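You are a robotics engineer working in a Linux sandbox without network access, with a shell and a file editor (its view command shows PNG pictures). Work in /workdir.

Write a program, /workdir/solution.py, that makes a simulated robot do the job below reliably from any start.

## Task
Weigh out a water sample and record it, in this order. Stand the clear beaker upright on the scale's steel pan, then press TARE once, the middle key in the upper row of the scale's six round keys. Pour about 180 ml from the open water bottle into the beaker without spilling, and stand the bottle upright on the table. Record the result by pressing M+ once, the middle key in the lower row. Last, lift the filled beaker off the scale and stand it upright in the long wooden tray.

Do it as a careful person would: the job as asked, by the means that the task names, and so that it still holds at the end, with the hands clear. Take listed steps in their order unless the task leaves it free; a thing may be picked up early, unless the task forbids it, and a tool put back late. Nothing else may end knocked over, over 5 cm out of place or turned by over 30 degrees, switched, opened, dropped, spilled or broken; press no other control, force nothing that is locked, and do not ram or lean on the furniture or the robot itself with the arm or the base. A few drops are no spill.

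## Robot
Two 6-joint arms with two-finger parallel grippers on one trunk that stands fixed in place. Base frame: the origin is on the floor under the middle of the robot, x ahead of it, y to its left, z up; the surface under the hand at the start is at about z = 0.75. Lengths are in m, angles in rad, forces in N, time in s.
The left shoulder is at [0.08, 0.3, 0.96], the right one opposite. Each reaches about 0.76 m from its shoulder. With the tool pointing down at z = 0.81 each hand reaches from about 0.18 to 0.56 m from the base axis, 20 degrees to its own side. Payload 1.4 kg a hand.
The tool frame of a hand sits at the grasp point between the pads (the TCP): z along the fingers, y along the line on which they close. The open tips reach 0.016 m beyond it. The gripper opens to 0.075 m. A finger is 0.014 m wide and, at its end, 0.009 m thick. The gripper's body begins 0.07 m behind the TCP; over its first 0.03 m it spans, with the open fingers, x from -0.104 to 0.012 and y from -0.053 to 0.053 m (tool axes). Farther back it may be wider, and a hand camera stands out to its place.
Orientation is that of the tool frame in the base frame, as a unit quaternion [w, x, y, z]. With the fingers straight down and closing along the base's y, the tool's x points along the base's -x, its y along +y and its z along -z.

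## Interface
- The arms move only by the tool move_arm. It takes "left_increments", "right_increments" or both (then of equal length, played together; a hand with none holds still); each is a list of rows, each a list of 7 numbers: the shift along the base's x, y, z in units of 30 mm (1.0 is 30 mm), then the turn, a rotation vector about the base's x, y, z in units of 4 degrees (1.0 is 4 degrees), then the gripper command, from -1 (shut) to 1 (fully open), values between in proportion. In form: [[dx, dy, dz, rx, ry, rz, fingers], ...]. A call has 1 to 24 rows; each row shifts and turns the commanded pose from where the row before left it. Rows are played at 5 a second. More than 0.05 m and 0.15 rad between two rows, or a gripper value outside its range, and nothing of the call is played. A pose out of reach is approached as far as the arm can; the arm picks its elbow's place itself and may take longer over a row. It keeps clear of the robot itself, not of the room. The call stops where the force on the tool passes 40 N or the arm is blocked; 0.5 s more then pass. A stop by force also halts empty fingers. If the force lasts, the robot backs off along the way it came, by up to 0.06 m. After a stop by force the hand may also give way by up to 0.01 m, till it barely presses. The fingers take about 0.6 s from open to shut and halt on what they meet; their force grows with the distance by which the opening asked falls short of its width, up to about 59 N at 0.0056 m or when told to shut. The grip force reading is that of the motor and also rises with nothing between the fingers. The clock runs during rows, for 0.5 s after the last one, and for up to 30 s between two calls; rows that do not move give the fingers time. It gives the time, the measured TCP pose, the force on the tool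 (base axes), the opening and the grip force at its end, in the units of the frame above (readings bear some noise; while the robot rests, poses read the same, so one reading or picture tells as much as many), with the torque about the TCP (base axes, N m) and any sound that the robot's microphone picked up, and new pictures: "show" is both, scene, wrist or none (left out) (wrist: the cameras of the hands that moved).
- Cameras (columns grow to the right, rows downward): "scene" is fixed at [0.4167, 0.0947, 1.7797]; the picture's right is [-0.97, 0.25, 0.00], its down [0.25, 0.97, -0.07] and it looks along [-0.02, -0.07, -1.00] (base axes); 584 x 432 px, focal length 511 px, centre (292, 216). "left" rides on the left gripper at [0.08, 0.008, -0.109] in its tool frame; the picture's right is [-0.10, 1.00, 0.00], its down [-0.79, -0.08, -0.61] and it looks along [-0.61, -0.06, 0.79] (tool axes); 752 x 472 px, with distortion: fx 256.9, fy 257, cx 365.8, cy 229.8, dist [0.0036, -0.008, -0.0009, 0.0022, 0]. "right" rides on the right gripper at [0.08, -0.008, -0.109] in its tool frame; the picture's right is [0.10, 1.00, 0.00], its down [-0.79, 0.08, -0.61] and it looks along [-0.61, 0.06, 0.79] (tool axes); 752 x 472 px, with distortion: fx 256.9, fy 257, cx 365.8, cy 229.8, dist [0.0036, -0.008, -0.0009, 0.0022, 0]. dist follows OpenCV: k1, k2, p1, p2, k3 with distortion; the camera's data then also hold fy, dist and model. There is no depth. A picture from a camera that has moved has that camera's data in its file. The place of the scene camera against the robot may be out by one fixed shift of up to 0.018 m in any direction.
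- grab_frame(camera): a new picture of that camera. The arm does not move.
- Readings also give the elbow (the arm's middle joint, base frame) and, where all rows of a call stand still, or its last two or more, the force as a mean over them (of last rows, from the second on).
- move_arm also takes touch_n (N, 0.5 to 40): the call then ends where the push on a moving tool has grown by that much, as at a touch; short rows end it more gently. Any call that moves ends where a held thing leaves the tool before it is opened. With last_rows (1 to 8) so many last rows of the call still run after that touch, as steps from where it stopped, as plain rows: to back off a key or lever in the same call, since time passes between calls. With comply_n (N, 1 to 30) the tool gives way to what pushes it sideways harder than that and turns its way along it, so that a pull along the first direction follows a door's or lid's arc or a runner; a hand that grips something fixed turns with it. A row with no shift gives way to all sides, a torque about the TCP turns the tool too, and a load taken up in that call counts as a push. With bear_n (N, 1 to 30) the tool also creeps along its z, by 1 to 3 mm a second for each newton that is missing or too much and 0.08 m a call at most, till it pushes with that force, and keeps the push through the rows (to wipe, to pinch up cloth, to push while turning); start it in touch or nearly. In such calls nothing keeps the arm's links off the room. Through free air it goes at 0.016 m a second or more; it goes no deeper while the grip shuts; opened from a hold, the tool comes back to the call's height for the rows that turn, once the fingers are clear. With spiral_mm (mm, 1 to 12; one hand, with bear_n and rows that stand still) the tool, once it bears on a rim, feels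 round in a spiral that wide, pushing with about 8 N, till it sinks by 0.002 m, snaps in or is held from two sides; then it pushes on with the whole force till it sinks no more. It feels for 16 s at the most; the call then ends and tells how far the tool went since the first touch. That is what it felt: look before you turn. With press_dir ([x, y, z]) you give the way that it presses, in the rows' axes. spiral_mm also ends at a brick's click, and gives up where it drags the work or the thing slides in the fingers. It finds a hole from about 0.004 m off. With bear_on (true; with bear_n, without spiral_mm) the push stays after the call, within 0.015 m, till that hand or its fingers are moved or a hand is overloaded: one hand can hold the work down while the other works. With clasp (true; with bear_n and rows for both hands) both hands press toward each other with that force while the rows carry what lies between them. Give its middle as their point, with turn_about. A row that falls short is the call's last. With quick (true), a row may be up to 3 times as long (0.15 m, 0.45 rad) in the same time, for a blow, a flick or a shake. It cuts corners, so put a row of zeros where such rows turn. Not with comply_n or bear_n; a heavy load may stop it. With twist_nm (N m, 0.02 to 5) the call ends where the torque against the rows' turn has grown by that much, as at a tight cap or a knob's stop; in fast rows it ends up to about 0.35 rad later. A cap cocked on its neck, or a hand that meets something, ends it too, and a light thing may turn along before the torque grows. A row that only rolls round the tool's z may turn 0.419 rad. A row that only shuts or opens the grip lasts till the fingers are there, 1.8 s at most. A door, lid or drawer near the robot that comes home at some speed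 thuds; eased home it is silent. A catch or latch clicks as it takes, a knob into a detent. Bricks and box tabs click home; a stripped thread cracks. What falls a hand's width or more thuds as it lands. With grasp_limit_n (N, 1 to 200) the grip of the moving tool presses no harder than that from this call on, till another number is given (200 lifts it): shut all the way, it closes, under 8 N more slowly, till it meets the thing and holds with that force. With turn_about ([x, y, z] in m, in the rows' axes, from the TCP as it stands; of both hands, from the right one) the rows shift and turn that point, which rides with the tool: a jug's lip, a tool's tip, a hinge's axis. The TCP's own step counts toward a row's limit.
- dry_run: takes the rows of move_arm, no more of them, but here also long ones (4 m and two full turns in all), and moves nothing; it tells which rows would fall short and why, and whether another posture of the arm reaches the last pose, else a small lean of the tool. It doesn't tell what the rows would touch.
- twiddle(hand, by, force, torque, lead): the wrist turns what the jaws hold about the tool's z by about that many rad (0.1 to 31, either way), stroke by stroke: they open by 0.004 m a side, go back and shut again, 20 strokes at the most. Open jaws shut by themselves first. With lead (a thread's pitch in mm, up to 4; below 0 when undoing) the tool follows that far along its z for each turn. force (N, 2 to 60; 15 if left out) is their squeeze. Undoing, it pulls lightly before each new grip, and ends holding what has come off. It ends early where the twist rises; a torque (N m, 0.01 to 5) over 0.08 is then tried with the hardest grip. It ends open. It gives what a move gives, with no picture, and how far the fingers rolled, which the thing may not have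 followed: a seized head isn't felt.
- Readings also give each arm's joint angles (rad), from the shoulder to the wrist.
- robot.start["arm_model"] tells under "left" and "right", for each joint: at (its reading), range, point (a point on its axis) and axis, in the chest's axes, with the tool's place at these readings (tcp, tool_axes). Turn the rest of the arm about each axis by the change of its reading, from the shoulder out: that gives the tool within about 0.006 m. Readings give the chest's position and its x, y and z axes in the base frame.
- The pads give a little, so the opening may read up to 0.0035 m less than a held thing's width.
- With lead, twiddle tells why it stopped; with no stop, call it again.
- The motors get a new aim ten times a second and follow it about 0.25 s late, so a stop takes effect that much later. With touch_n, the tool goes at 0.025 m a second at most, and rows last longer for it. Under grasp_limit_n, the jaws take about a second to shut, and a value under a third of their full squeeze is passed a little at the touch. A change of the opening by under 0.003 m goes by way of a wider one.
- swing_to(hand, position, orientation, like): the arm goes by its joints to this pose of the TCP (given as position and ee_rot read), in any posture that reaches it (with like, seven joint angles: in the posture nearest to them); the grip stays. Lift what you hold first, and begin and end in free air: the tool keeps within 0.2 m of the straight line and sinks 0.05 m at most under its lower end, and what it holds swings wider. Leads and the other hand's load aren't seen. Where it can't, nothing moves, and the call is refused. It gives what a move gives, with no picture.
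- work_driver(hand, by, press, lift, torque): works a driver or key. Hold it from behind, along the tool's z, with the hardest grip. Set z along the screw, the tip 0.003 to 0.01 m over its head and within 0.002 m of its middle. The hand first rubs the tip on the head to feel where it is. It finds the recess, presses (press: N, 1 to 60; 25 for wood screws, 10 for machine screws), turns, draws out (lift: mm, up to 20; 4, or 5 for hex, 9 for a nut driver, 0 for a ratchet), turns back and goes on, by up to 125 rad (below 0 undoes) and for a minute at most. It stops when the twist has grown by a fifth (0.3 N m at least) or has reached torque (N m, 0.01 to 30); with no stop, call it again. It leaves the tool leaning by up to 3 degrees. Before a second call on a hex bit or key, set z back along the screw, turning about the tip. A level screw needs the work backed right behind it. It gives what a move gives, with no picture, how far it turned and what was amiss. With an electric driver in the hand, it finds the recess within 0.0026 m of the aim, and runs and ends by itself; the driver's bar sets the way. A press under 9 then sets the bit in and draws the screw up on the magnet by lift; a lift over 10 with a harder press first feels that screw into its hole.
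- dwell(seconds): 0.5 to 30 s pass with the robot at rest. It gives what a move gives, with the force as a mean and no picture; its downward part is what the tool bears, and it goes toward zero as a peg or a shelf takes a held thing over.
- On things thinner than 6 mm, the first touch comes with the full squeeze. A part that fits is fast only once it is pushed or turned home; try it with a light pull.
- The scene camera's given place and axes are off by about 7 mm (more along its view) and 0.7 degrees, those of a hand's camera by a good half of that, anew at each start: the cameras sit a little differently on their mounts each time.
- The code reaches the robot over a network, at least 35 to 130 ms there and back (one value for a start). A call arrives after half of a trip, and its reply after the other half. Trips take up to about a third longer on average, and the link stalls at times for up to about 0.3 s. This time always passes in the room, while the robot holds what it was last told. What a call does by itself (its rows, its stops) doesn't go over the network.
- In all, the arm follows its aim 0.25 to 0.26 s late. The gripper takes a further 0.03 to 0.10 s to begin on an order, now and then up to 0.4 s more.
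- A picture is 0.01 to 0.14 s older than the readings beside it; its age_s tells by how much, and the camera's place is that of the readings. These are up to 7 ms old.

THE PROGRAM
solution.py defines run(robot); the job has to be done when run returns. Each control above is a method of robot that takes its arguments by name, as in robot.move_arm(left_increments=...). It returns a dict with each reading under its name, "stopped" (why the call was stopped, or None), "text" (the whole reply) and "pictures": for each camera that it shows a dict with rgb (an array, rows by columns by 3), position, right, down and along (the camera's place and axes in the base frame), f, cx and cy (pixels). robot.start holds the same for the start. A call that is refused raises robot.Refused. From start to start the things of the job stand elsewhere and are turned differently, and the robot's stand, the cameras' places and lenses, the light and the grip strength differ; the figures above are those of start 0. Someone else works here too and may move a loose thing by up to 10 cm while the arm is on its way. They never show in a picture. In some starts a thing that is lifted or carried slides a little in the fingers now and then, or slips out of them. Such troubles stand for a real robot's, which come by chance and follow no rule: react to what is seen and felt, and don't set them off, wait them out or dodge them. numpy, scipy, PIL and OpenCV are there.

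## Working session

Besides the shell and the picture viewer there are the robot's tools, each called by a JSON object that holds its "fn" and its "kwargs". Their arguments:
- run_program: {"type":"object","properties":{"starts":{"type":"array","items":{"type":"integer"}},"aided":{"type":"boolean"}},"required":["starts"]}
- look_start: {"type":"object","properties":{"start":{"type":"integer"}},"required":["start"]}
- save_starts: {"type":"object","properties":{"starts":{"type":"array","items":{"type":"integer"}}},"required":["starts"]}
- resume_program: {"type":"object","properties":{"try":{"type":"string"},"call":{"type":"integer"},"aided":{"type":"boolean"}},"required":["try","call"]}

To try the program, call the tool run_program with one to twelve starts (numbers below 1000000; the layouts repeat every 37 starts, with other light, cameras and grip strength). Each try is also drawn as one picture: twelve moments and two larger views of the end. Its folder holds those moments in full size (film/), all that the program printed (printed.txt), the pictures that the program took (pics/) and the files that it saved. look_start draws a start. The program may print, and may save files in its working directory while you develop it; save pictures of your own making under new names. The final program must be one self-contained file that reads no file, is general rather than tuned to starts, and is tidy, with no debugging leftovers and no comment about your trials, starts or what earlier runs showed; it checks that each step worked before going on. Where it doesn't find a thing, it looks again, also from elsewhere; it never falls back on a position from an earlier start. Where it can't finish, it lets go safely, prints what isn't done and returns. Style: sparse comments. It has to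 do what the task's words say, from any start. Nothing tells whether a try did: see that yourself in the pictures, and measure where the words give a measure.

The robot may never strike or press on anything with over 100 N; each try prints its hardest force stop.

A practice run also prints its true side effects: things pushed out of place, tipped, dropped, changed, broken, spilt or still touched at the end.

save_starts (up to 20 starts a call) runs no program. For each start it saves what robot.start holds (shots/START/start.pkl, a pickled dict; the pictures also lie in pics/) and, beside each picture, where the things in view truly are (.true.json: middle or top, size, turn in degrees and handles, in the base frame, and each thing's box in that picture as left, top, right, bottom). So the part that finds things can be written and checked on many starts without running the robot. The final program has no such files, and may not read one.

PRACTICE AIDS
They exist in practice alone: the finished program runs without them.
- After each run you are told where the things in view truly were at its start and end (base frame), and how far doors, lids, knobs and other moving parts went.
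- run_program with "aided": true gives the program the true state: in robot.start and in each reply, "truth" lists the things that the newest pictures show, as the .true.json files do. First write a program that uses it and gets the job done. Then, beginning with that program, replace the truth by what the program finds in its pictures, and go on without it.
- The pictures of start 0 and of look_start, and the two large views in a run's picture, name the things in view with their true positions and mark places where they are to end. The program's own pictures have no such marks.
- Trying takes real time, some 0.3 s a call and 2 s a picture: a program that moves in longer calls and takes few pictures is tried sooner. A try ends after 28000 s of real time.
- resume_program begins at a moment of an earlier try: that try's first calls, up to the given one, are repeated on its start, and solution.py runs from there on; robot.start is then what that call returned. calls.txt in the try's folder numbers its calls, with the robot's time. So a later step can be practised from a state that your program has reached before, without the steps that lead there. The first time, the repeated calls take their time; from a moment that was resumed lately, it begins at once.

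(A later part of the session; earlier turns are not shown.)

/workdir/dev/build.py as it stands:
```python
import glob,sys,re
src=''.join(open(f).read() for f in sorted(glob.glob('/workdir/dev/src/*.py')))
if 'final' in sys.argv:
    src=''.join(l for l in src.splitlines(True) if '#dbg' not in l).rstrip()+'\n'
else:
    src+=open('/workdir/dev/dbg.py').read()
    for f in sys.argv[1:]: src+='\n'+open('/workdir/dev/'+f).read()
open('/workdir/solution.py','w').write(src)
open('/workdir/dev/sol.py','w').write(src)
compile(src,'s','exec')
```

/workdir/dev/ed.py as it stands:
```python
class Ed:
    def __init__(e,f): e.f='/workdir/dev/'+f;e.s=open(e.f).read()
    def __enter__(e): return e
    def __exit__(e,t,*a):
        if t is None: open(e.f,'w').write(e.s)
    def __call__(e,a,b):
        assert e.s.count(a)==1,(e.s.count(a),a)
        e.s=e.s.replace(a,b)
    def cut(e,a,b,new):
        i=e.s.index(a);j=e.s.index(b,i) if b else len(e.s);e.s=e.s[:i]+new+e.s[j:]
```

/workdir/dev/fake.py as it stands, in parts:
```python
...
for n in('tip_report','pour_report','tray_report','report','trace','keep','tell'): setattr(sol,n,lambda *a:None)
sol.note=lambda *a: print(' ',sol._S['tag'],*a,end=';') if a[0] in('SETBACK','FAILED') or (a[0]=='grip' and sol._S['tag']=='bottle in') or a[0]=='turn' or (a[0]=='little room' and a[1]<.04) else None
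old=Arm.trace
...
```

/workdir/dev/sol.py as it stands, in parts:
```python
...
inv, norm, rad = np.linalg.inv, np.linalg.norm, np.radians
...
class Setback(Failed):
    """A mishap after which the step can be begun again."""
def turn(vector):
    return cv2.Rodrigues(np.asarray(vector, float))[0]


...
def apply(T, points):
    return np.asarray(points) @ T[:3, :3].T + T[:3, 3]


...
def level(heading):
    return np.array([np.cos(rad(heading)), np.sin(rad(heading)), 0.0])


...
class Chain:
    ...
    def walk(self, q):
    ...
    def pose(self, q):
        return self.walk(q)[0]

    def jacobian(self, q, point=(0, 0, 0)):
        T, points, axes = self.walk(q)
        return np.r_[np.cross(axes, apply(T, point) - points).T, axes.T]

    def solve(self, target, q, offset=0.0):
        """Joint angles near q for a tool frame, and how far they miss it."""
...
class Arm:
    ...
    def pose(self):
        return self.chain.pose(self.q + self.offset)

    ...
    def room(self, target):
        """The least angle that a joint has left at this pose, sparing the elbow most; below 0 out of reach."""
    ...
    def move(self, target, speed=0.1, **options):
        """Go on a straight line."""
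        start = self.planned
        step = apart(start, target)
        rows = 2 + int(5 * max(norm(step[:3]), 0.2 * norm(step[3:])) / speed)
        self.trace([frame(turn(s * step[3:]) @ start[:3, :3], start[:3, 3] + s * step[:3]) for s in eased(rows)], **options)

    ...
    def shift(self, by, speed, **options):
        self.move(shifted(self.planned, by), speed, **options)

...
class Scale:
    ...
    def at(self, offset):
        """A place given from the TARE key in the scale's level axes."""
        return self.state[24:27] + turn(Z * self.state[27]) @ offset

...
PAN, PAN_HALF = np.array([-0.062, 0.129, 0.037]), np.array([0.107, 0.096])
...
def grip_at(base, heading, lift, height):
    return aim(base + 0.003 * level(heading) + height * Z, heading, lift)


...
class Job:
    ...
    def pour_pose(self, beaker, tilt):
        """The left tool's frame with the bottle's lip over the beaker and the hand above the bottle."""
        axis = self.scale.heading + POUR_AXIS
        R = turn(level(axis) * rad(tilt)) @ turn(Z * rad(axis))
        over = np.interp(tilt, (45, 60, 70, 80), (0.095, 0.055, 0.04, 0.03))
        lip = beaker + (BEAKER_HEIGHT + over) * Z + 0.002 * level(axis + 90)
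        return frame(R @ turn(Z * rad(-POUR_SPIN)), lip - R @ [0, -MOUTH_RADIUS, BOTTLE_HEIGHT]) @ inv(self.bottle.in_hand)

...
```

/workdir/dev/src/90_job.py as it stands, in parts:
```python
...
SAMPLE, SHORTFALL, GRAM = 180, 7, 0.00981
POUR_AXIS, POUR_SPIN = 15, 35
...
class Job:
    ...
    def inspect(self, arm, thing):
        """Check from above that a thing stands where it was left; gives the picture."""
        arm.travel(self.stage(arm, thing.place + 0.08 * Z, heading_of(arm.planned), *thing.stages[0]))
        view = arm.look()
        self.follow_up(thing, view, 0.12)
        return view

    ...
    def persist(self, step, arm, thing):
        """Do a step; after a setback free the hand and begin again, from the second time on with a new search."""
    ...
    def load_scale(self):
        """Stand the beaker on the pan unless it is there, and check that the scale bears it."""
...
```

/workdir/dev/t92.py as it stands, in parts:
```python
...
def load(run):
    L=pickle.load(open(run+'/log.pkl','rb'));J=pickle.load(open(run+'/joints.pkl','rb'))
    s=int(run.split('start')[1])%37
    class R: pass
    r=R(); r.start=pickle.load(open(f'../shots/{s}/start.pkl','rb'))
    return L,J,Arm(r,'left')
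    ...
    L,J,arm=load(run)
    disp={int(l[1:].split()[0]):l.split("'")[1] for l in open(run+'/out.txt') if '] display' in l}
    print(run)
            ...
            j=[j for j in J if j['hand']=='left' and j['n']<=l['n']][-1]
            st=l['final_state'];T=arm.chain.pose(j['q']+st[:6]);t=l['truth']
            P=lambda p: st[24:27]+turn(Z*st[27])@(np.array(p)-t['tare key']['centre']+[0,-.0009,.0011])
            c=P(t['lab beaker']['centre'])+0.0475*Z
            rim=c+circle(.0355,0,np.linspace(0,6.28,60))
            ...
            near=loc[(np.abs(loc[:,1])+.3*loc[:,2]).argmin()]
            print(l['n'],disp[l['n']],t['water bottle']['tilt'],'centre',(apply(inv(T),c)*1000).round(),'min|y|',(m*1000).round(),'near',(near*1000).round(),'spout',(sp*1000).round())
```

View /workdir/pics/a.png

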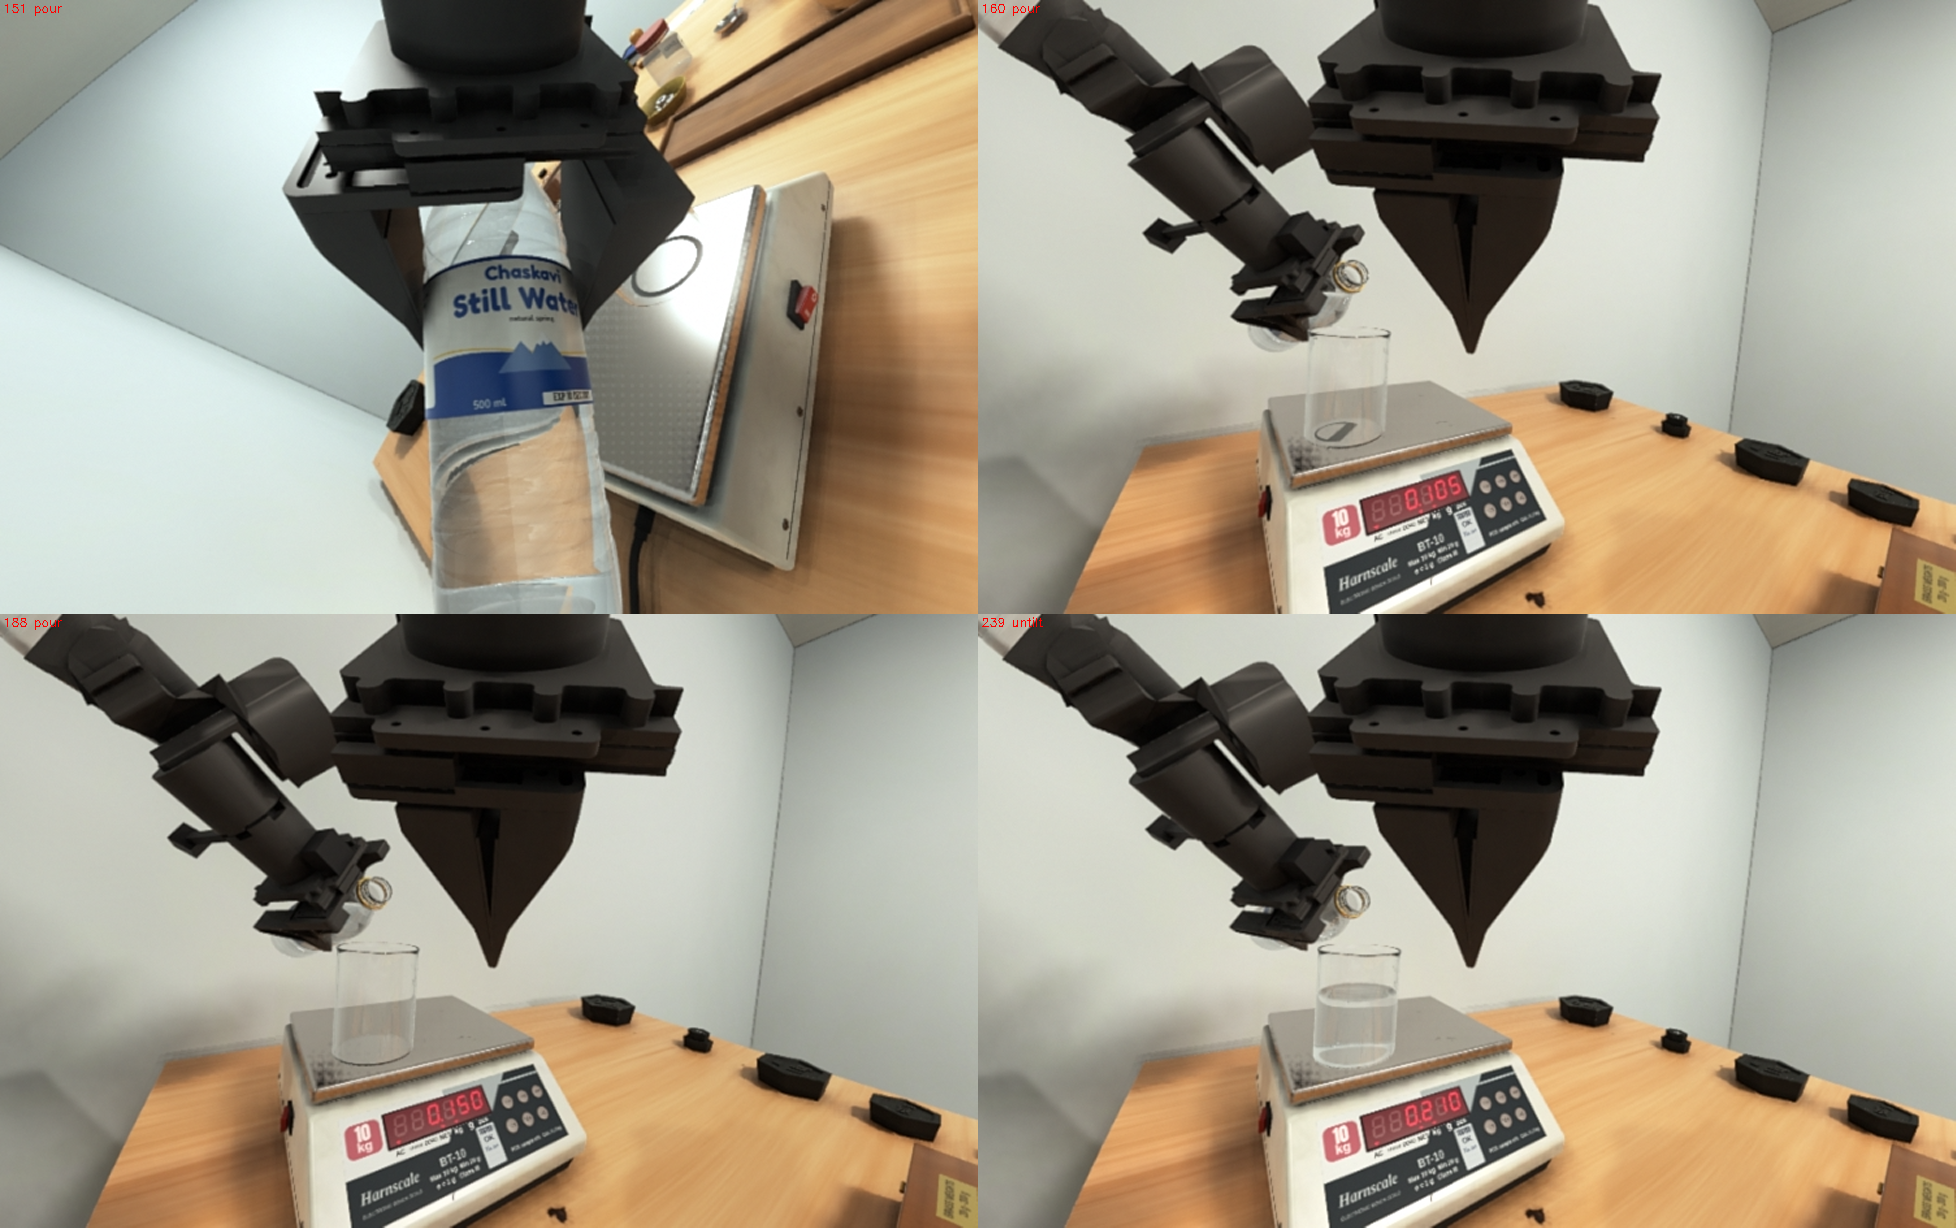

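```bash
cd /workdir/dev; grep -l "poured 0\|poured [0-9]$" ../runs/0[12]*/out.txt; cat > t93.py <<'E'
import sol,pickle,numpy as np,itertools
from sol import *
class R: pass
r=R(); r.start=pickle.load(open('../shots/0/start.pkl','rb'))
job=Job(r);arm=job.left
# lower finger's outer hull, a little generous
def finger(side):
    tip=[(x,side*(0.03+y),0.016) for x in(-.006,.006) for y in (0,.005)]
    base=[(x,side*(0.03+y),-.06) for x in(-.097,.012) for y in (0,.034)]
    back=[(x,side*(0.03+y),-.10) for x in(-.104,.012) for y in (0,.034)]
    P=np.array(tip+base+back);i,j=np.triu_indices(len(P),1)
    return np.concatenate([P[i]+(P[j]-P[i])*s for s in np.linspace(0,1,25)])
FG=np.r_[finger(1),finger(-1)]
def clear(T,beaker):
    p=apply(T,FG)-beaker;r=norm(p[:,:2],axis=1)
    return np.hypot(np.maximum(r-.0355,0),np.maximum(p[:,2]-.095,0)).min()
if __name__=='__main__':
 for spin,axis in [(35,15),(42,15),(50,15),(42,25),(50,25),(58,25),(42,5),(50,5)]:
  sol.POUR_SPIN,sol.POUR_AXIS=spin,axis
  out=[]
  for tare,far in (((.6,.047),0),((.65,.047),0),((.65,.097),0),((.7,.047),0),((.7,.097),1)):
    job.scale.state[24:27]=*tare,.82
    b=job.scale.at(PAN-((0.056, 0.046, 0) if far else (0.04, 0.035, 0)))
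    G=grip_at(np.zeros(3),0,70,.088);job.bottle.in_hand=inv(G)
    rooms=[];sg=[];cl=[];wy=[]
    for tilt in (45,60,65,70,75,80,85,90,95):
        T=job.pour_pose(b,tilt);rooms.append(arm.room(T));q=arm.chain.solve(T,arm.chain.home)[0]
        pt=apply(job.bottle.in_hand,(0,0,.072+.025*(tilt/90)**3))
        sg.append(np.degrees(np.abs(arm.chain.jacobian(q,pt)[:3].T@(4.3*Z)/arm.STIFFNESS)).max());cl.append(clear(T,b));wy.append(arm.chain.walk(q)[1][:,1].max()-tare[1])
    out.append('%.2f@%d/%.1f/w%.2f'%(min(rooms),np.argmin(rooms),max(sg),max(wy)))
  print(spin,axis,*out,(np.array(cl)*1000).round())
E
python t93.py
```

```text
../runs/026_start65/out.txt
../runs/026_start69/out.txt
35 15 0.28@0/3.4/w0.25 0.34@0/3.5/w0.25 0.33@1/3.7/w0.20 0.32@8/3.5/w0.25 0.37@0/3.7/w0.20 [18. 14. 14. 15. 16. 15. 16. 17. 18.]
42 15 0.30@0/3.3/w0.25 0.35@8/3.4/w0.25 0.35@0/3.5/w0.20 0.27@8/3.4/w0.25 0.33@8/3.5/w0.20 [22. 20. 20. 20. 21. 22. 23. 24. 25.]
50 15 0.33@0/3.1/w0.25 0.29@8/3.1/w0.25 0.34@8/3.2/w0.20 0.19@8/3.1/w0.25 0.27@8/3.2/w0.20 [27. 27. 27. 27. 28. 28. 30. 31. 32.]
42 25 0.31@0/3.3/w0.25 0.29@8/3.3/w0.25 0.35@0/3.2/w0.20 0.20@8/3.3/w0.25 0.28@8/3.2/w0.20 [22. 20. 20. 20. 21. 22. 23. 24. 25.]
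50 25 0.32@8/3.1/w0.25 0.24@8/3.1/w0.25 0.30@8/3.1/w0.20 0.11@8/3.1/w0.25 0.22@8/3.1/w0.20 [27. 27. 27. 27. 28. 28. 30. 31. 32.]
58 25 0.21@8/2.9/w0.25 0.12@8/2.9/w0.25 0.24@8/2.9/w0.20 -0.07@8/2.9/w0.25 0.14@8/2.9/w0.20 [32. 33. 34. 33. 33. 32. 36. 38. 39.]
42 5 0.31@1/3.6/w0.25 0.37@1/3.7/w0.25 0.36@1/3.8/w0.20 0.31@8/3.7/w0.25 0.36@8/3.8/w0.20 [22. 20. 20. 20. 21. 22. 23. 24. 25.]
50 5 0.34@0/3.3/w0.25 0.33@8/3.3/w0.25 0.37@8/3.3/w0.20 0.24@8/3.3/w0.25 0.30@8/3.3/w0.20 [27. 27. 27. 27. 28. 28. 30. 31. 32.]
```

```bash
cd /workdir/dev; cat > t94.py <<'E'
from t92 import *
from t93 import clear,FG
for run in sorted(sum([glob.glob('../runs/'+a+'*') for a in sys.argv[1:]],[])):
    try: L,J,arm=load(run)
    except Exception as e: continue
    disp={int(l[1:].split()[0]):l.split("'")[1] for l in open(run+'/out.txt') if '] display' in l}
    out=[];lip=[]
    for l in L:
        if l['hand']=='right' and l['tag'] in('pour','untilt') and l['n'] in disp and 'tare key' in l['truth']:
            j=[j for j in J if j['hand']=='left' and j['n']<=l['n']][-1]
            st=l['final_state'];T=arm.chain.pose(j['q']+st[:6]);t=l['truth']
            P=lambda p: st[24:27]+turn(Z*st[27])@(np.array(p)-t['tare key']['centre']+[0,-.0009,.0011])
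            b=P(t['lab beaker']['centre'])-0.0475*Z
            out.append((t['water bottle']['tilt'],int(disp[l['n']]),round(clear(T,b)*1000)))
            d=np.subtract(t['water bottle']['centre'],t['lab beaker']['centre']);tl=rad(t['water bottle']['tilt'])
            if out[-1][1]>5 and tl>1.37: lip.append([d@level(15),d@level(105)-.1065*np.sin(tl)+.012*np.cos(tl),d[2]-.0475+.1065*np.cos(tl)-.012*np.sin(tl)])
    print(run[8:],'lip',(np.mean(lip,0)*1000).round() if lip else '',*['%d/%d:%d'%o for o in (out if run.endswith(('65','69')) else out[:7]+out[-2:])][:26])
E
python t94.py 023 025 026
```

```text
025_start55 lip [ 2.  8. 36.] 67/0:28 69/0:29 71/0:30 74/0:30 76/0:30 79/0:31 81/18:32 87/179:34 87/173:34
025_start58 lip [-1. 10. 36.] 67/0:28 69/0:28 71/0:29 74/0:30 77/0:31 79/0:32 81/19:32 78/178:32 78/178:32
025_start59 lip [-4. 13. 33.] 66/0:32 69/0:33 71/0:34 74/0:35 76/0:36 79/1:35 81/19:36 78/182:36 78/182:36
025_start61 lip [-2.  8. 36.] 67/0:24 70/0:24 72/0:25 74/0:26 76/0:27 79/1:26 81/21:26 78/178:27 78/178:27
025_start62 lip [-1. 15. 33.] 67/0:21 69/0:21 72/0:21 74/0:22 77/0:23 79/1:22 82/25:23 78/178:22 78/177:22
025_start64 lip [ 1.  6. 34.] 66/0:29 69/0:28 71/0:29 74/0:30 76/0:31 79/1:31 81/19:32 78/177:32 78/176:32
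026_start55 lip [ 6.  7. 34.] 67/0:14 69/0:13 72/0:15 74/0:14 77/0:15 79/0:15 81/23:16 78/179:14 78/178:14
026_start65 lip [ 7. 18. 33.] 65/0:9 67/31:8 68/105:8 59/1:12 59/0:12 69/35:11 70/70:10 70/116:10 61/3:12 61/0:12 61/0:12 71/16:13 72/72:14 72/150:13 64/2:16 64/0:16 64/0:16 74/0:16 77/1:15 79/2:16 80/11:17 81/21:16 82/34:16 82/44:16 83/56:18 84/69:16
026_start66 lip [ 3.  2. 29.] 67/0:11 69/0:12 72/0:11 74/0:11 77/0:13 79/1:13 81/21:13 78/178:13 78/177:13
026_start67 lip [ 4.  6. 32.] 67/0:14 69/0:15 72/0:14 74/0:15 77/0:14 79/0:16 81/20:15 78/181:14 78/180:14
026_start68 lip 
026_start69 lip [-1.  5. 30.] 66/0:15 69/2:15 70/4:15 60/0:17 60/0:17 71/0:19 73/0:19 76/0:19 78/0:19 81/13:19 82/26:21 82/41:20 83/55:20 84/70:20 84/84:20 85/98:21 86/111:21 86/124:21 87/137:22 87/149:22 87/157:21 87/168:21 78/177:19 78/177:19
```

```bash
cd /workdir; ls runs/025_start55 | grep -v "^v" ; grep -h "grip " runs/025_*/out.txt runs/026_*/out.txt | awk '{print $4,$5,$6}' | tr '\n' ';'; echo; grep -n "POUR_AXIS, POUR_SPIN\|over = np.interp" dev/src_v1*/90_job.py dev/final_v15.py runs/02[35]_start*/solution.py 2>/dev/null | head; cd dev; python - <<'E'
from t92 import *
from t93 import clear
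np.set_printoptions(precision=2,suppress=True)
for run in sorted(glob.glob('../runs/02[56]*')):
    L,J,arm=load(run)
    js=[j for j in J if j['hand']=='left' and j['tag']=='pour']
    if not js: continue
    j=js[5];st=L[-1]['final_state'];T=arm.chain.pose(j['q']+st[:6])
    print(run[8:],'tool z',T[:3,2],'tool y',T[:3,1],'q',j['q'])
E
```

```text
calls.txt
film
film.png
joints.pkl
log.pkl
out.txt
pics
printed.txt
solution.py
0 70 0.088;0 80 0.088;21 60 0.075;0 80 0.088;0 80 0.088;-30 70 0.088;0 80 0.088;20 65 0.075;43 60 0.075;0 70 0.088;0 80 0.088;24 65 0.075;44 65 0.075;-60 65 0.088;0 75 0.088;27 55 0.075;26 55 0.075;45 55 0.075;-60 65 0.088;0 75 0.088;22 55 0.075;43 55 0.075;0 70 0.088;0 80 0.088;22 65 0.075;40 65 0.075;0 70 0.088;0 70 0.088;21 60 0.075;43 60 0.075;-30 70 0.088;-30 70 0.088;0 70 0.088;25 55 0.075;43 55 0.075;-60 65 0.088;0 70 0.088;23 55 0.075;43 55 0.075;0 70 0.088;0 70 0.088;19 65 0.075;39 65 0.075;-60 65 0.088;0 70 0.088;29 71 0.082;-60 65 0.088;0 70 0.088;26 55 0.075;43 60 0.075;
dev/src_v14/90_job.py:12:POUR_AXIS, POUR_SPIN = 15, 35
dev/src_v14/90_job.py:349:        over = np.interp(tilt, (45, 60, 70, 80), (0.095, 0.055, 0.04, 0.03))
dev/src_v15/90_job.py:14:POUR_AXIS, POUR_SPIN = 15, 35
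dev/src_v15/90_job.py:420:        over = np.interp(tilt, (45, 60, 70, 80), (0.095, 0.055, 0.04, 0.03))
dev/src_v16/90_job.py:14:POUR_AXIS, POUR_SPIN = 15, 35
dev/src_v16/90_job.py:422:        over = np.interp(tilt, (45, 60, 70, 80), (0.095, 0.055, 0.04, 0.03))
dev/final_v15.py:778:POUR_AXIS, POUR_SPIN = 15, 35
dev/final_v15.py:1158:        over = np.interp(tilt, (45, 60, 70, 80), (0.095, 0.055, 0.04, 0.03))
runs/025_start55/solution.py:798:POUR_AXIS, POUR_SPIN = 15, 35
runs/025_start55/solution.py:1205:        over = np.interp(tilt, (45, 60, 70, 80), (0.095, 0.055, 0.04, 0.03))
025_start55 tool z [ 0.77  0.27 -0.58] tool y [0.5  0.3  0.81] q [ 0.33  0.17  2.03  0.    2.09 -1.06]
025_start58 tool z [ 0.76  0.28 -0.59] tool y [0.51 0.3  0.8 ] q [ 0.33  0.21  1.98  0.08  2.13 -0.96]
025_start59 tool z [ 0.77  0.25 -0.59] tool y [0.52 0.29 0.8 ] q [ 0.21  0.18  2.04  0.09  2.   -1.09]
025_start61 tool z [ 0.73  0.34 -0.6 ] tool y [0.52 0.29 0.8 ] q [ 0.39  0.14  2.06  0.22  2.24 -0.9 ]
025_start62 tool z [ 0.73  0.34 -0.59] tool y [0.52 0.29 0.81] q [ 0.33  0.22  2.    0.28  2.14 -1.05]
025_start64 tool z [ 0.76  0.29 -0.59] tool y [0.51 0.3  0.81] q [ 0.33  0.36  1.8   0.13  2.09 -1.  ]
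026_start55 tool z [ 0.69  0.43 -0.58] tool y [0.5  0.3  0.81] q [ 0.38  0.28  1.87  0.19  2.27 -0.95]
026_start65 tool z [ 0.7   0.37 -0.61] tool y [0.47 0.4  0.78] q [ 0.4   0.25  1.89  0.21  2.18 -0.81]
026_start66 tool z [ 0.68  0.43 -0.59] tool y [0.51 0.3  0.81] q [ 0.39  0.31  1.85  0.28  2.26 -0.87]
026_start67 tool z [ 0.69  0.42 -0.59] tool y [0.51 0.3  0.8 ] q [ 0.37  0.48  1.61  0.34  2.27 -0.97]
026_start69 tool z [ 0.69  0.4  -0.61] tool y [0.5  0.35 0.8 ] q [ 0.38  0.29  1.88  0.25  2.2  -0.83]
```

```bash
cd /workdir/dev; python - <<'E'
from ed import Ed
with Ed('src/90_job.py') as e:
    e('POUR_AXIS, POUR_SPIN = 15, 35','POUR_AXIS, POUR_SPIN = 12, 50')
    e('(0.095, 0.055, 0.04, 0.03))','(0.1, 0.064, 0.048, 0.035))')
    e('''        self.inspect(arm, bottle)

    def record(self):
        self.load_scale()
        if not''','''        self.inspect(arm, bottle)
        self.persist(self.load_scale, self.right, self.beaker)
        if self.grams < SAMPLE - SHORTFALL - 2:
            raise Setback("the sample is short")

    def record(self):
        if not''')
    e('''            arm.shift(0.025 * normal, 0.08, force=np.zeros(3))
            if arm.clicks:
                break
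        arm.move(clear)
''','''            with suppress(Setback):
                arm.shift(0.025 * normal, 0.08, force=np.zeros(3))
                arm.move(clear)
            if arm.clicks:
                break
''')
    e('''("press M+", self.record, self.right, self.beaker)''','''("press M+", self.record, self.right, None)''')
E
python build.py; sed -i 's/for spin,axis in .*/for spin,axis in [(50,12)]:/' t93.py; python t93.py; sed -i "s/or a\[0\]=='turn' //; s/or (a\[0\]=='grip' and sol._S\['tag'\]=='bottle in') //" fake.py; python fake.py 0,2,3,9,15,31 2>&1 | grep -v Warn
```

```text
50 12 0.34@0/3.2/w0.25 0.30@8/3.2/w0.25 0.34@8/3.3/w0.20 0.20@8/3.2/w0.25 0.28@8/3.3/w0.20 [29. 31. 31. 31. 31. 30. 32. 34. 36.]
  tilt=np.degrees(np.arccos((j.left.pose@j.bottle.in_hand)[2,2]));F.g=max(F.g,np.interp(tilt,(76,80,90),(0,60,280)));return int(F.g)

start 0 
start 2 
start 3 
start 9 
start 15 
start 31 135 102
```

{"fn": "run_program", "kwargs": {"starts": [68,52,65,69,63,71], "aided": true}}

```text
start 68: the program ran to its end; ended at 535 s after 338 calls; force stops 0; side effects: none; picture: runs/027_start68/film.png
truly, at the start (base frame, m): lab beaker middle [0.543, -0.037, 0.797], turned -155.0 degrees; weighing surface top [0.638, 0.227, 0.857], turned 0.0 degrees; tare key middle [0.7, 0.097, 0.821], slid to -0.0 (shut 0.0, open 0.001); water bottle middle [0.448, 0.09, 0.856], turned -169.0 degrees; work table top [0.857, -0.15, 0.75], turned 0.0 degrees; memory plus key middle [0.695, 0.082, 0.809], slid to -0.0 (shut 0.0, open 0.001); weight tray top [0.59, -0.16, 0.756], turned 0.0 degrees; steel weighing bowl middle [0.5, -0.3, 0.774], turned 0.0 degrees; scale power switch middle [0.52, 0.191, 0.805], turned to 12.0 degrees (shut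 -12.0, open 12.0); steel scale pan middle [0.638, 0.227, 0.851], turned 0.0 degrees; ballast tub middle [0.578, -0.462, 0.793], turned 28.0 degrees; bench scale middle [0.638, 0.201, 0.802], turned 0.0 degrees; wooden weight tray middle [0.59, -0.16, 0.758], turned 0.0 degrees; zero key middle [0.682, 0.097, 0.821], slid to -0.0 (shut 0.0, open 0.001); soup spoon middle [0.675, -0.5, 0.759], turned 79.0 degrees; pieces key middle [0.677, 0.082, 0.809], slid to -0.0 (shut 0.0, open 0.001)
truly, at the end (base frame, m): lab beaker middle [0.578, -0.156, 0.803], turned -167.0 degrees; weighing surface top [0.638, 0.227, 0.857], turned 0.0 degrees; water bottle middle [0.679, 0.422, 0.856], turned -105.0 degrees; work table top [0.857, -0.15, 0.75], turned 0.0 degrees; weight tray top [0.59, -0.16, 0.756], turned 0.0 degrees; steel weighing bowl middle [0.5, -0.3, 0.774], turned 0.0 degrees; wooden weight tray middle [0.59, -0.16, 0.758], turned 0.0 degrees; scale power switch middle [0.52, 0.191, 0.805], turned to 12.0 degrees (shut -12.0, open 12.0); steel scale pan middle [0.638, 0.227, 0.851], turned 0.0 degrees; bench scale middle [0.638, 0.201, 0.802], turned 0.0 degrees; ballast tub middle [0.578, -0.462, 0.793], turned 28.0 degrees; nut middle [0.753, -0.287, 0.758], turned 13.0 degrees; nut middle [0.763, -0.301, 0.758], turned 31.0 degrees; nut middle [0.772, -0.296, 0.766], turned 17.0 degrees; yellow sample dish middle [0.77, -0.29, 0.763], turned 0.0 degrees; nut middle [0.772, -0.286, 0.758], turned 51.0 degrees
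truly, parts that move: tare key slides from 0 (shut) to 1 (open) mm: -0 at the start, -0 to 1 on the way, -0 at the end; memory plus key slides from 0 (shut) to 1 (open) mm: -0 at the start, -0 to 1.2 on the way, -0 at the end; scale power switch turns from -12 (shut) to 12 (open) degrees: 12 at the start, 12 to 12 on the way, 12 at the end; zero key slides from 0 (shut) to 1 (open) mm: -0 at the start, -0 to -0 on the way, -0 at the end; pieces key slides from 0 (shut) to 1 (open) mm: -0 at the start, -0 to -0 on the way, -0 at the end; cal key slides from 0 (shut) to 1 (open) mm: -0 at the start, -0 to -0 on the way, -0 at the end; unit key slides from 0 (shut) to 1 (open) mm: -0 at the start, -0 to -0 on the way, -0 at the end; weight case lid turns from 0 (shut) to 105 (open) degrees: -0 at the start, -0 to -0 on the way, -0 at the end
Setback: the beaker is not where it was.
Setback: the beaker is not where it was.
Setback: the beaker is not where it was.
Done: 180 g of water weighed out and recorded.

start 52: the program ran to its end; ended at 365 s after 255 calls; force stops 0; side effects: none; picture: runs/027_start52/film.png
truly, at the start (base frame, m): lab beaker middle [0.706, -0.011, 0.797], turned 32.0 degrees; weighing surface top [0.638, 0.227, 0.857], turned 0.0 degrees; tare key middle [0.7, 0.097, 0.821], slid to -0.0 (shut 0.0, open 0.001); water bottle middle [0.435, 0.111, 0.856], turned 76.0 degrees; memory plus key middle [0.695, 0.082, 0.809], slid to -0.0 (shut 0.0, open 0.001); weight tray top [0.59, -0.16, 0.756], turned 0.0 degrees; steel weighing bowl middle [0.5, -0.3, 0.774], turned 0.0 degrees; scale power switch middle [0.52, 0.191, 0.805], turned to 12.0 degrees (shut -12.0, open 12.0); steel scale pan middle [0.638,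 0.227, 0.851], turned 0.0 degrees; ballast tub middle [0.578, -0.462, 0.793], turned 28.0 degrees; wooden weight tray middle [0.59, -0.16, 0.758], turned 0.0 degrees; bench scale middle [0.638, 0.201, 0.802], turned 0.0 degrees; soup spoon middle [0.675, -0.5, 0.759], turned 79.0 degrees; zero key middle [0.682, 0.097, 0.821], slid to -0.0 (shut 0.0, open 0.001); pieces key middle [0.677, 0.082, 0.809], slid to -0.0 (shut 0.0, open 0.001); nut middle [0.753, -0.287, 0.758], turned 13.0 degrees
truly, at the end (base frame, m): lab beaker middle [0.591, -0.163, 0.803], turned 23.0 degrees; weighing surface top [0.638, 0.227, 0.857], turned 0.0 degrees; water bottle middle [0.667, 0.429, 0.856], turned 135.0 degrees; work table top [0.857, -0.15, 0.75], turned 0.0 degrees; weight tray top [0.59, -0.16, 0.756], turned 0.0 degrees; steel weighing bowl middle [0.5, -0.3, 0.774], turned 0.0 degrees; wooden weight tray middle [0.59, -0.16, 0.758], turned 0.0 degrees; scale power switch middle [0.52, 0.191, 0.805], turned to 12.0 degrees (shut -12.0, open 12.0); steel scale pan middle [0.638, 0.227, 0.851], turned 0.0 degrees; ballast tub middle [0.578, -0.462, 0.793], turned 28.0 degrees; bench scale middle [0.638, 0.201, 0.802], turned 0.0 degrees; nut middle [0.753, -0.287, 0.758], turned 13.0 degrees; nut middle [0.763, -0.301, 0.758], turned 31.0 degrees; nut middle [0.772, -0.296, 0.766], turned 17.0 degrees; yellow sample dish middle [0.77, -0.29, 0.763], turned 0.0 degrees; nut middle [0.772, -0.286, 0.758], turned 51.0 degrees
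truly, parts that move: tare key slides from 0 (shut) to 1 (open) mm: -0 at the start, -0 to 0.7 on the way, -0 at the end; memory plus key slides from 0 (shut) to 1 (open) mm: -0 at the start, -0 to 0.5 on the way, -0 at the end; scale power switch turns from -12 (shut) to 12 (open) degrees: 12 at the start, 12 to 12 on the way, 12 at the end; zero key slides from 0 (shut) to 1 (open) mm: -0 at the start, -0 to -0 on the way, -0 at the end; pieces key slides from 0 (shut) to 1 (open) mm: -0 at the start, -0 to -0 on the way, -0 at the end; unit key slides from 0 (shut) to 1 (open) mm: -0 at the start, -0 to -0 on the way, -0 at the end; weight case lid turns from 0 (shut) to 105 (open) degrees: -0 at the start, -0 to -0 on the way, -0 at the end; cal key slides from 0 (shut) to 1 (open) mm: -0 at the start, -0 to -0 on the way, -0 at the end
Done: 177 g of water weighed out and recorded.

start 65: the program ran to its end; ended at 409 s after 287 calls; force stops 0; side effects: none; picture: runs/027_start65/film.png
truly, at the start (base frame, m): lab beaker middle [0.588, -0.071, 0.797], turned 56.0 degrees; weighing surface top [0.588, 0.177, 0.857], turned 0.0 degrees; tare key middle [0.65, 0.047, 0.821], slid to -0.0 (shut 0.0, open 0.001); water bottle middle [0.426, -0.07, 0.856], turned -110.0 degrees; work table top [0.807, -0.2, 0.75], turned 0.0 degrees; memory plus key middle [0.645, 0.032, 0.809], slid to -0.0 (shut 0.0, open 0.001); weight tray top [0.54, -0.21, 0.756], turned 0.0 degrees; steel weighing bowl middle [0.45, -0.35, 0.774], turned 0.0 degrees; scale power switch middle [0.47, 0.141, 0.805], turned to 12.0 degrees (shut -12.0, open 12.0); wooden weight tray middle [0.54, -0.21, 0.758], turned 0.0 degrees; steel scale pan middle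 [0.588, 0.177, 0.851], turned 0.0 degrees; bench scale middle [0.588, 0.151, 0.802], turned 0.0 degrees; ballast tub middle [0.528, -0.512, 0.793], turned 28.0 degrees; nut middle [0.713, -0.351, 0.758], turned 31.0 degrees; yellow sample dish middle [0.72, -0.34, 0.763], turned 0.0 degrees; nut middle [0.722, -0.346, 0.766], turned 17.0 degrees
truly, at the end (base frame, m): lab beaker middle [0.54, -0.203, 0.803], turned 49.0 degrees; weighing surface top [0.588, 0.177, 0.857], turned 0.0 degrees; water bottle middle [0.623, 0.376, 0.856], turned -75.0 degrees; work table top [0.807, -0.2, 0.75], turned 0.0 degrees; weight tray top [0.54, -0.21, 0.756], turned 0.0 degrees; steel weighing bowl middle [0.45, -0.35, 0.774], turned 0.0 degrees; wooden weight tray middle [0.54, -0.21, 0.758], turned 0.0 degrees; scale power switch middle [0.47, 0.141, 0.805], turned to 12.0 degrees (shut -12.0, open 12.0); steel scale pan middle [0.588, 0.177, 0.851], turned 0.0 degrees; bench scale middle [0.588, 0.151, 0.802], turned 0.0 degrees; ballast tub middle [0.528, -0.512, 0.793], turned 28.0 degrees; nut middle [0.703, -0.337, 0.758], turned 13.0 degrees; pieces key middle [0.627, 0.032, 0.809], slid to -0.0 (shut 0.0, open 0.001); zero key middle [0.632, 0.047, 0.821], slid to -0.0 (shut 0.0, open 0.001); nut middle [0.713, -0.351, 0.758], turned 31.0 degrees; nut middle [0.722, -0.346, 0.766], turned 17.0 degrees
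truly, parts that move: tare key slides from 0 (shut) to 1 (open) mm: -0 at the start, -0 to 1.1 on the way, -0 at the end; memory plus key slides from 0 (shut) to 1 (open) mm: -0 at the start, -0 to 1.1 on the way, -0 at the end; scale power switch turns from -12 (shut) to 12 (open) degrees: 12 at the start, 12 to 12 on the way, 12 at the end; zero key slides from 0 (shut) to 1 (open) mm: -0 at the start, -0 to -0 on the way, -0 at the end; pieces key slides from 0 (shut) to 1 (open) mm: -0 at the start, -0 to -0 on the way, -0 at the end; cal key slides from 0 (shut) to 1 (open) mm: -0 at the start, -0 to -0 on the way, -0 at the end; unit key slides from 0 (shut) to 1 (open) mm: -0 at the start, -0 to -0 on the way, -0 at the end; weight case lid turns from 0 (shut) to 105 (open) degrees: -0 at the start, -0 to -0 on the way, -0 at the end
Setback: the left arm did not get there (stopped in row 9 (left hand): the arm was blocked; the commanded pose is now the measured one).
Done: 173 g of water weighed out and recorded.

start 69: the program ran to its end; ended at 390 s after 267 calls; force stops 0; side effects: none; picture: runs/027_start69/film.png
truly, at the start (base frame, m): lab beaker middle [0.555, -0.069, 0.797], turned -166.0 degrees; weighing surface top [0.588, 0.177, 0.857], turned 0.0 degrees; tare key middle [0.65, 0.047, 0.821], slid to -0.0 (shut 0.0, open 0.001); water bottle middle [0.41, 0.05, 0.856], turned 148.0 degrees; work table top [0.807, -0.2, 0.75], turned 0.0 degrees; memory plus key middle [0.645, 0.032, 0.809], slid to -0.0 (shut 0.0, open 0.001); weight tray top [0.54, -0.21, 0.756], turned 0.0 degrees; steel weighing bowl middle [0.45, -0.35, 0.774], turned 0.0 degrees; scale power switch middle [0.47, 0.141, 0.805], turned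 to 12.0 degrees (shut -12.0, open 12.0); wooden weight tray middle [0.54, -0.21, 0.758], turned 0.0 degrees; steel scale pan middle [0.588, 0.177, 0.851], turned 0.0 degrees; bench scale middle [0.588, 0.151, 0.802], turned 0.0 degrees; ballast tub middle [0.528, -0.512, 0.793], turned 28.0 degrees; nut middle [0.703, -0.337, 0.758], turned 13.0 degrees; nut middle [0.713, -0.351, 0.758], turned 31.0 degrees; soup spoon middle [0.625, -0.55, 0.759], turned 79.0 degrees
truly, at the end (base frame, m): lab beaker middle [0.534, -0.205, 0.803], turned -180.0 degrees; weighing surface top [0.588, 0.177, 0.857], turned 0.0 degrees; tare key middle [0.65, 0.047, 0.821], slid to -0.0 (shut 0.0, open 0.001); water bottle middle [0.627, 0.374, 0.856], turned -149.0 degrees; work table top [0.807, -0.2, 0.75], turned 0.0 degrees; weight tray top [0.54, -0.21, 0.756], turned 0.0 degrees; steel weighing bowl middle [0.45, -0.35, 0.774], turned 0.0 degrees; wooden weight tray middle [0.54, -0.21, 0.758], turned 0.0 degrees; scale power switch middle [0.47, 0.141, 0.805], turned to 12.0 degrees (shut -12.0, open 12.0); steel scale pan middle [0.588, 0.177, 0.851], turned 0.0 degrees; bench scale middle [0.588, 0.151, 0.802], turned 0.0 degrees; ballast tub middle [0.528, -0.512, 0.793], turned 28.0 degrees; nut middle [0.703, -0.337, 0.758], turned 13.0 degrees; pieces key middle [0.627, 0.032, 0.809], slid to -0.0 (shut 0.0, open 0.001); zero key middle [0.632, 0.047, 0.821], slid to -0.0 (shut 0.0, open 0.001); nut middle [0.713, -0.351, 0.758], turned 31.0 degrees
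truly, parts that move: tare key slides from 0 (shut) to 1 (open) mm: -0 at the start, -0 to 1.2 on the way, -0 at the end; memory plus key slides from 0 (shut) to 1 (open) mm: -0 at the start, -0 to 0.5 on the way, -0 at the end; scale power switch turns from -12 (shut) to 12 (open) degrees: 12 at the start, 12 to 12 on the way, 12 at the end; zero key slides from 0 (shut) to 1 (open) mm: -0 at the start, -0 to -0 on the way, -0 at the end; pieces key slides from 0 (shut) to 1 (open) mm: -0 at the start, -0 to -0 on the way, -0 at the end; cal key slides from 0 (shut) to 1 (open) mm: -0 at the start, -0 to -0 on the way, -0 at the end; unit key slides from 0 (shut) to 1 (open) mm: -0 at the start, -0 to -0 on the way, -0 at the end; weight case lid turns from 0 (shut) to 105 (open) degrees: -0 at the start, -0 to -0 on the way, -0 at the end
Done: 179 g of water weighed out and recorded.

start 63: the program ran to its end; ended at 376 s after 258 calls; force stops 0; side effects: none; picture: runs/027_start63/film.png
truly, at the start (base frame, m): lab beaker middle [0.593, -0.07, 0.797], turned 95.0 degrees; weighing surface top [0.538, 0.177, 0.857], turned 0.0 degrees; tare key middle [0.6, 0.047, 0.821], slid to -0.0 (shut 0.0, open 0.001); water bottle middle [0.355, 0.072, 0.856], turned 20.0 degrees; work table top [0.757, -0.2, 0.75], turned 0.0 degrees; memory plus key middle [0.595, 0.032, 0.809], slid to -0.0 (shut 0.0, open 0.001); weight tray top [0.49, -0.21, 0.756], turned 0.0 degrees; steel weighing bowl middle [0.4, -0.35, 0.774], turned 0.0 degrees; scale power switch middle [0.42, 0.141, 0.805], turned to 12.0 degrees (shut -12.0, open 12.0); wooden weight tray middle [0.49, -0.21, 0.758], turned 0.0 degrees; steel scale pan middle [0.538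, 0.177, 0.851], turned 0.0 degrees; bench scale middle [0.538, 0.151, 0.802], turned 0.0 degrees; ballast tub middle [0.478, -0.512, 0.793], turned 28.0 degrees; nut middle [0.653, -0.337, 0.758], turned 13.0 degrees; nut middle [0.663, -0.351, 0.758], turned 31.0 degrees; nut middle [0.672, -0.346, 0.766], turned 17.0 degrees
truly, at the end (base frame, m): lab beaker middle [0.488, -0.203, 0.803], turned 80.0 degrees; weighing surface top [0.538, 0.177, 0.857], turned 0.0 degrees; water bottle middle [0.572, 0.379, 0.856], turned 78.0 degrees; work table top [0.757, -0.2, 0.75], turned 0.0 degrees; weight tray top [0.49, -0.21, 0.756], turned 0.0 degrees; steel weighing bowl middle [0.4, -0.35, 0.774], turned 0.0 degrees; steel scale pan middle [0.538, 0.177, 0.851], turned 0.0 degrees; wooden weight tray middle [0.49, -0.21, 0.758], turned 0.0 degrees; scale power switch middle [0.42, 0.141, 0.805], turned to 12.0 degrees (shut -12.0, open 12.0); bench scale middle [0.538, 0.151, 0.802], turned 0.0 degrees; ballast tub middle [0.478, -0.512, 0.793], turned 28.0 degrees; nut middle [0.653, -0.337, 0.758], turned 13.0 degrees; pieces key middle [0.577, 0.032, 0.809], slid to -0.0 (shut 0.0, open 0.001); nut middle [0.663, -0.351, 0.758], turned 31.0 degrees; nut middle [0.672, -0.346, 0.766], turned 17.0 degrees; yellow sample dish middle [0.67, -0.34, 0.763], turned 0.0 degrees
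truly, parts that move: tare key slides from 0 (shut) to 1 (open) mm: -0 at the start, -0 to 1.2 on the way, -0 at the end; memory plus key slides from 0 (shut) to 1 (open) mm: -0 at the start, -0 to 1.1 on the way, -0 at the end; scale power switch turns from -12 (shut) to 12 (open) degrees: 12 at the start, 12 to 12 on the way, 12 at the end; zero key slides from 0 (shut) to 1 (open) mm: -0 at the start, -0 to -0 on the way, -0 at the end; pieces key slides from 0 (shut) to 1 (open) mm: -0 at the start, -0 to -0 on the way, -0 at the end; cal key slides from 0 (shut) to 1 (open) mm: -0 at the start, -0 to -0 on the way, -0 at the end; unit key slides from 0 (shut) to 1 (open) mm: -0 at the start, -0 to -0 on the way, -0 at the end; weight case lid turns from 0 (shut) to 105 (open) degrees: -0 at the start, -0 to -0 on the way, -0 at the end
Done: 177 g of water weighed out and recorded.

start 71: the program ran to its end; ended at 371 s after 248 calls; force stops 0; side effects: none; picture: runs/027_start71/film.png
truly, at the start (base frame, m): lab beaker middle [0.54, -0.075, 0.797], turned 175.0 degrees; weighing surface top [0.588, 0.177, 0.857], turned 0.0 degrees; tare key middle [0.65, 0.047, 0.821], slid to -0.0 (shut 0.0, open 0.001); water bottle middle [0.383, -0.043, 0.856], turned 43.0 degrees; work table top [0.807, -0.2, 0.75], turned 0.0 degrees; memory plus key middle [0.645, 0.032, 0.809], slid to -0.0 (shut 0.0, open 0.001); weight tray top [0.54, -0.21, 0.756], turned 0.0 degrees; steel weighing bowl middle [0.45, -0.35, 0.774], turned 0.0 degrees; scale power switch middle [0.47, 0.141, 0.805], turned to 12.0 degrees (shut -12.0, open 12.0); wooden weight tray middle [0.54, -0.21, 0.758], turned 0.0 degrees; steel scale pan middle [0.588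, 0.177, 0.851], turned 0.0 degrees; bench scale middle [0.588, 0.151, 0.802], turned 0.0 degrees; ballast tub middle [0.528, -0.512, 0.793], turned 28.0 degrees; nut middle [0.703, -0.337, 0.758], turned 13.0 degrees; soup spoon middle [0.625, -0.55, 0.759], turned 79.0 degrees; yellow sample dish middle [0.72, -0.34, 0.763], turned 0.0 degrees
truly, at the end (base frame, m): lab beaker middle [0.542, -0.206, 0.803], turned 157.0 degrees; weighing surface top [0.588, 0.177, 0.857], turned 0.0 degrees; water bottle middle [0.617, 0.382, 0.856], turned 106.0 degrees; work table top [0.807, -0.2, 0.75], turned 0.0 degrees; weight tray top [0.54, -0.21, 0.756], turned 0.0 degrees; steel weighing bowl middle [0.45, -0.35, 0.774], turned 0.0 degrees; wooden weight tray middle [0.54, -0.21, 0.758], turned 0.0 degrees; scale power switch middle [0.47, 0.141, 0.805], turned to 12.0 degrees (shut -12.0, open 12.0); steel scale pan middle [0.588, 0.177, 0.851], turned 0.0 degrees; bench scale middle [0.588, 0.151, 0.802], turned 0.0 degrees; ballast tub middle [0.528, -0.512, 0.793], turned 28.0 degrees; pieces key middle [0.627, 0.032, 0.809], slid to -0.0 (shut 0.0, open 0.001); nut middle [0.703, -0.337, 0.758], turned 13.0 degrees; zero key middle [0.632, 0.047, 0.821], slid to -0.0 (shut 0.0, open 0.001); nut middle [0.713, -0.351, 0.758], turned 31.0 degrees; nut middle [0.722, -0.346, 0.766], turned 17.0 degrees
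truly, parts that move: tare key slides from 0 (shut) to 1 (open) mm: -0 at the start, -0 to 1 on the way, -0 at the end; memory plus key slides from 0 (shut) to 1 (open) mm: -0 at the start, -0 to 0.9 on the way, -0 at the end; scale power switch turns from -12 (shut) to 12 (open) degrees: 12 at the start, 12 to 12 on the way, 12 at the end; zero key slides from 0 (shut) to 1 (open) mm: -0 at the start, -0 to -0 on the way, -0 at the end; pieces key slides from 0 (shut) to 1 (open) mm: -0 at the start, -0 to -0 on the way, -0 at the end; cal key slides from 0 (shut) to 1 (open) mm: -0 at the start, -0 to -0 on the way, -0 at the end; unit key slides from 0 (shut) to 1 (open) mm: -0 at the start, -0 to -0 on the way, -0 at the end; weight case lid turns from 0 (shut) to 105 (open) degrees: -0 at the start, -0 to -0 on the way, -0 at the end
Done: 177 g of water weighed out and recorded.
```

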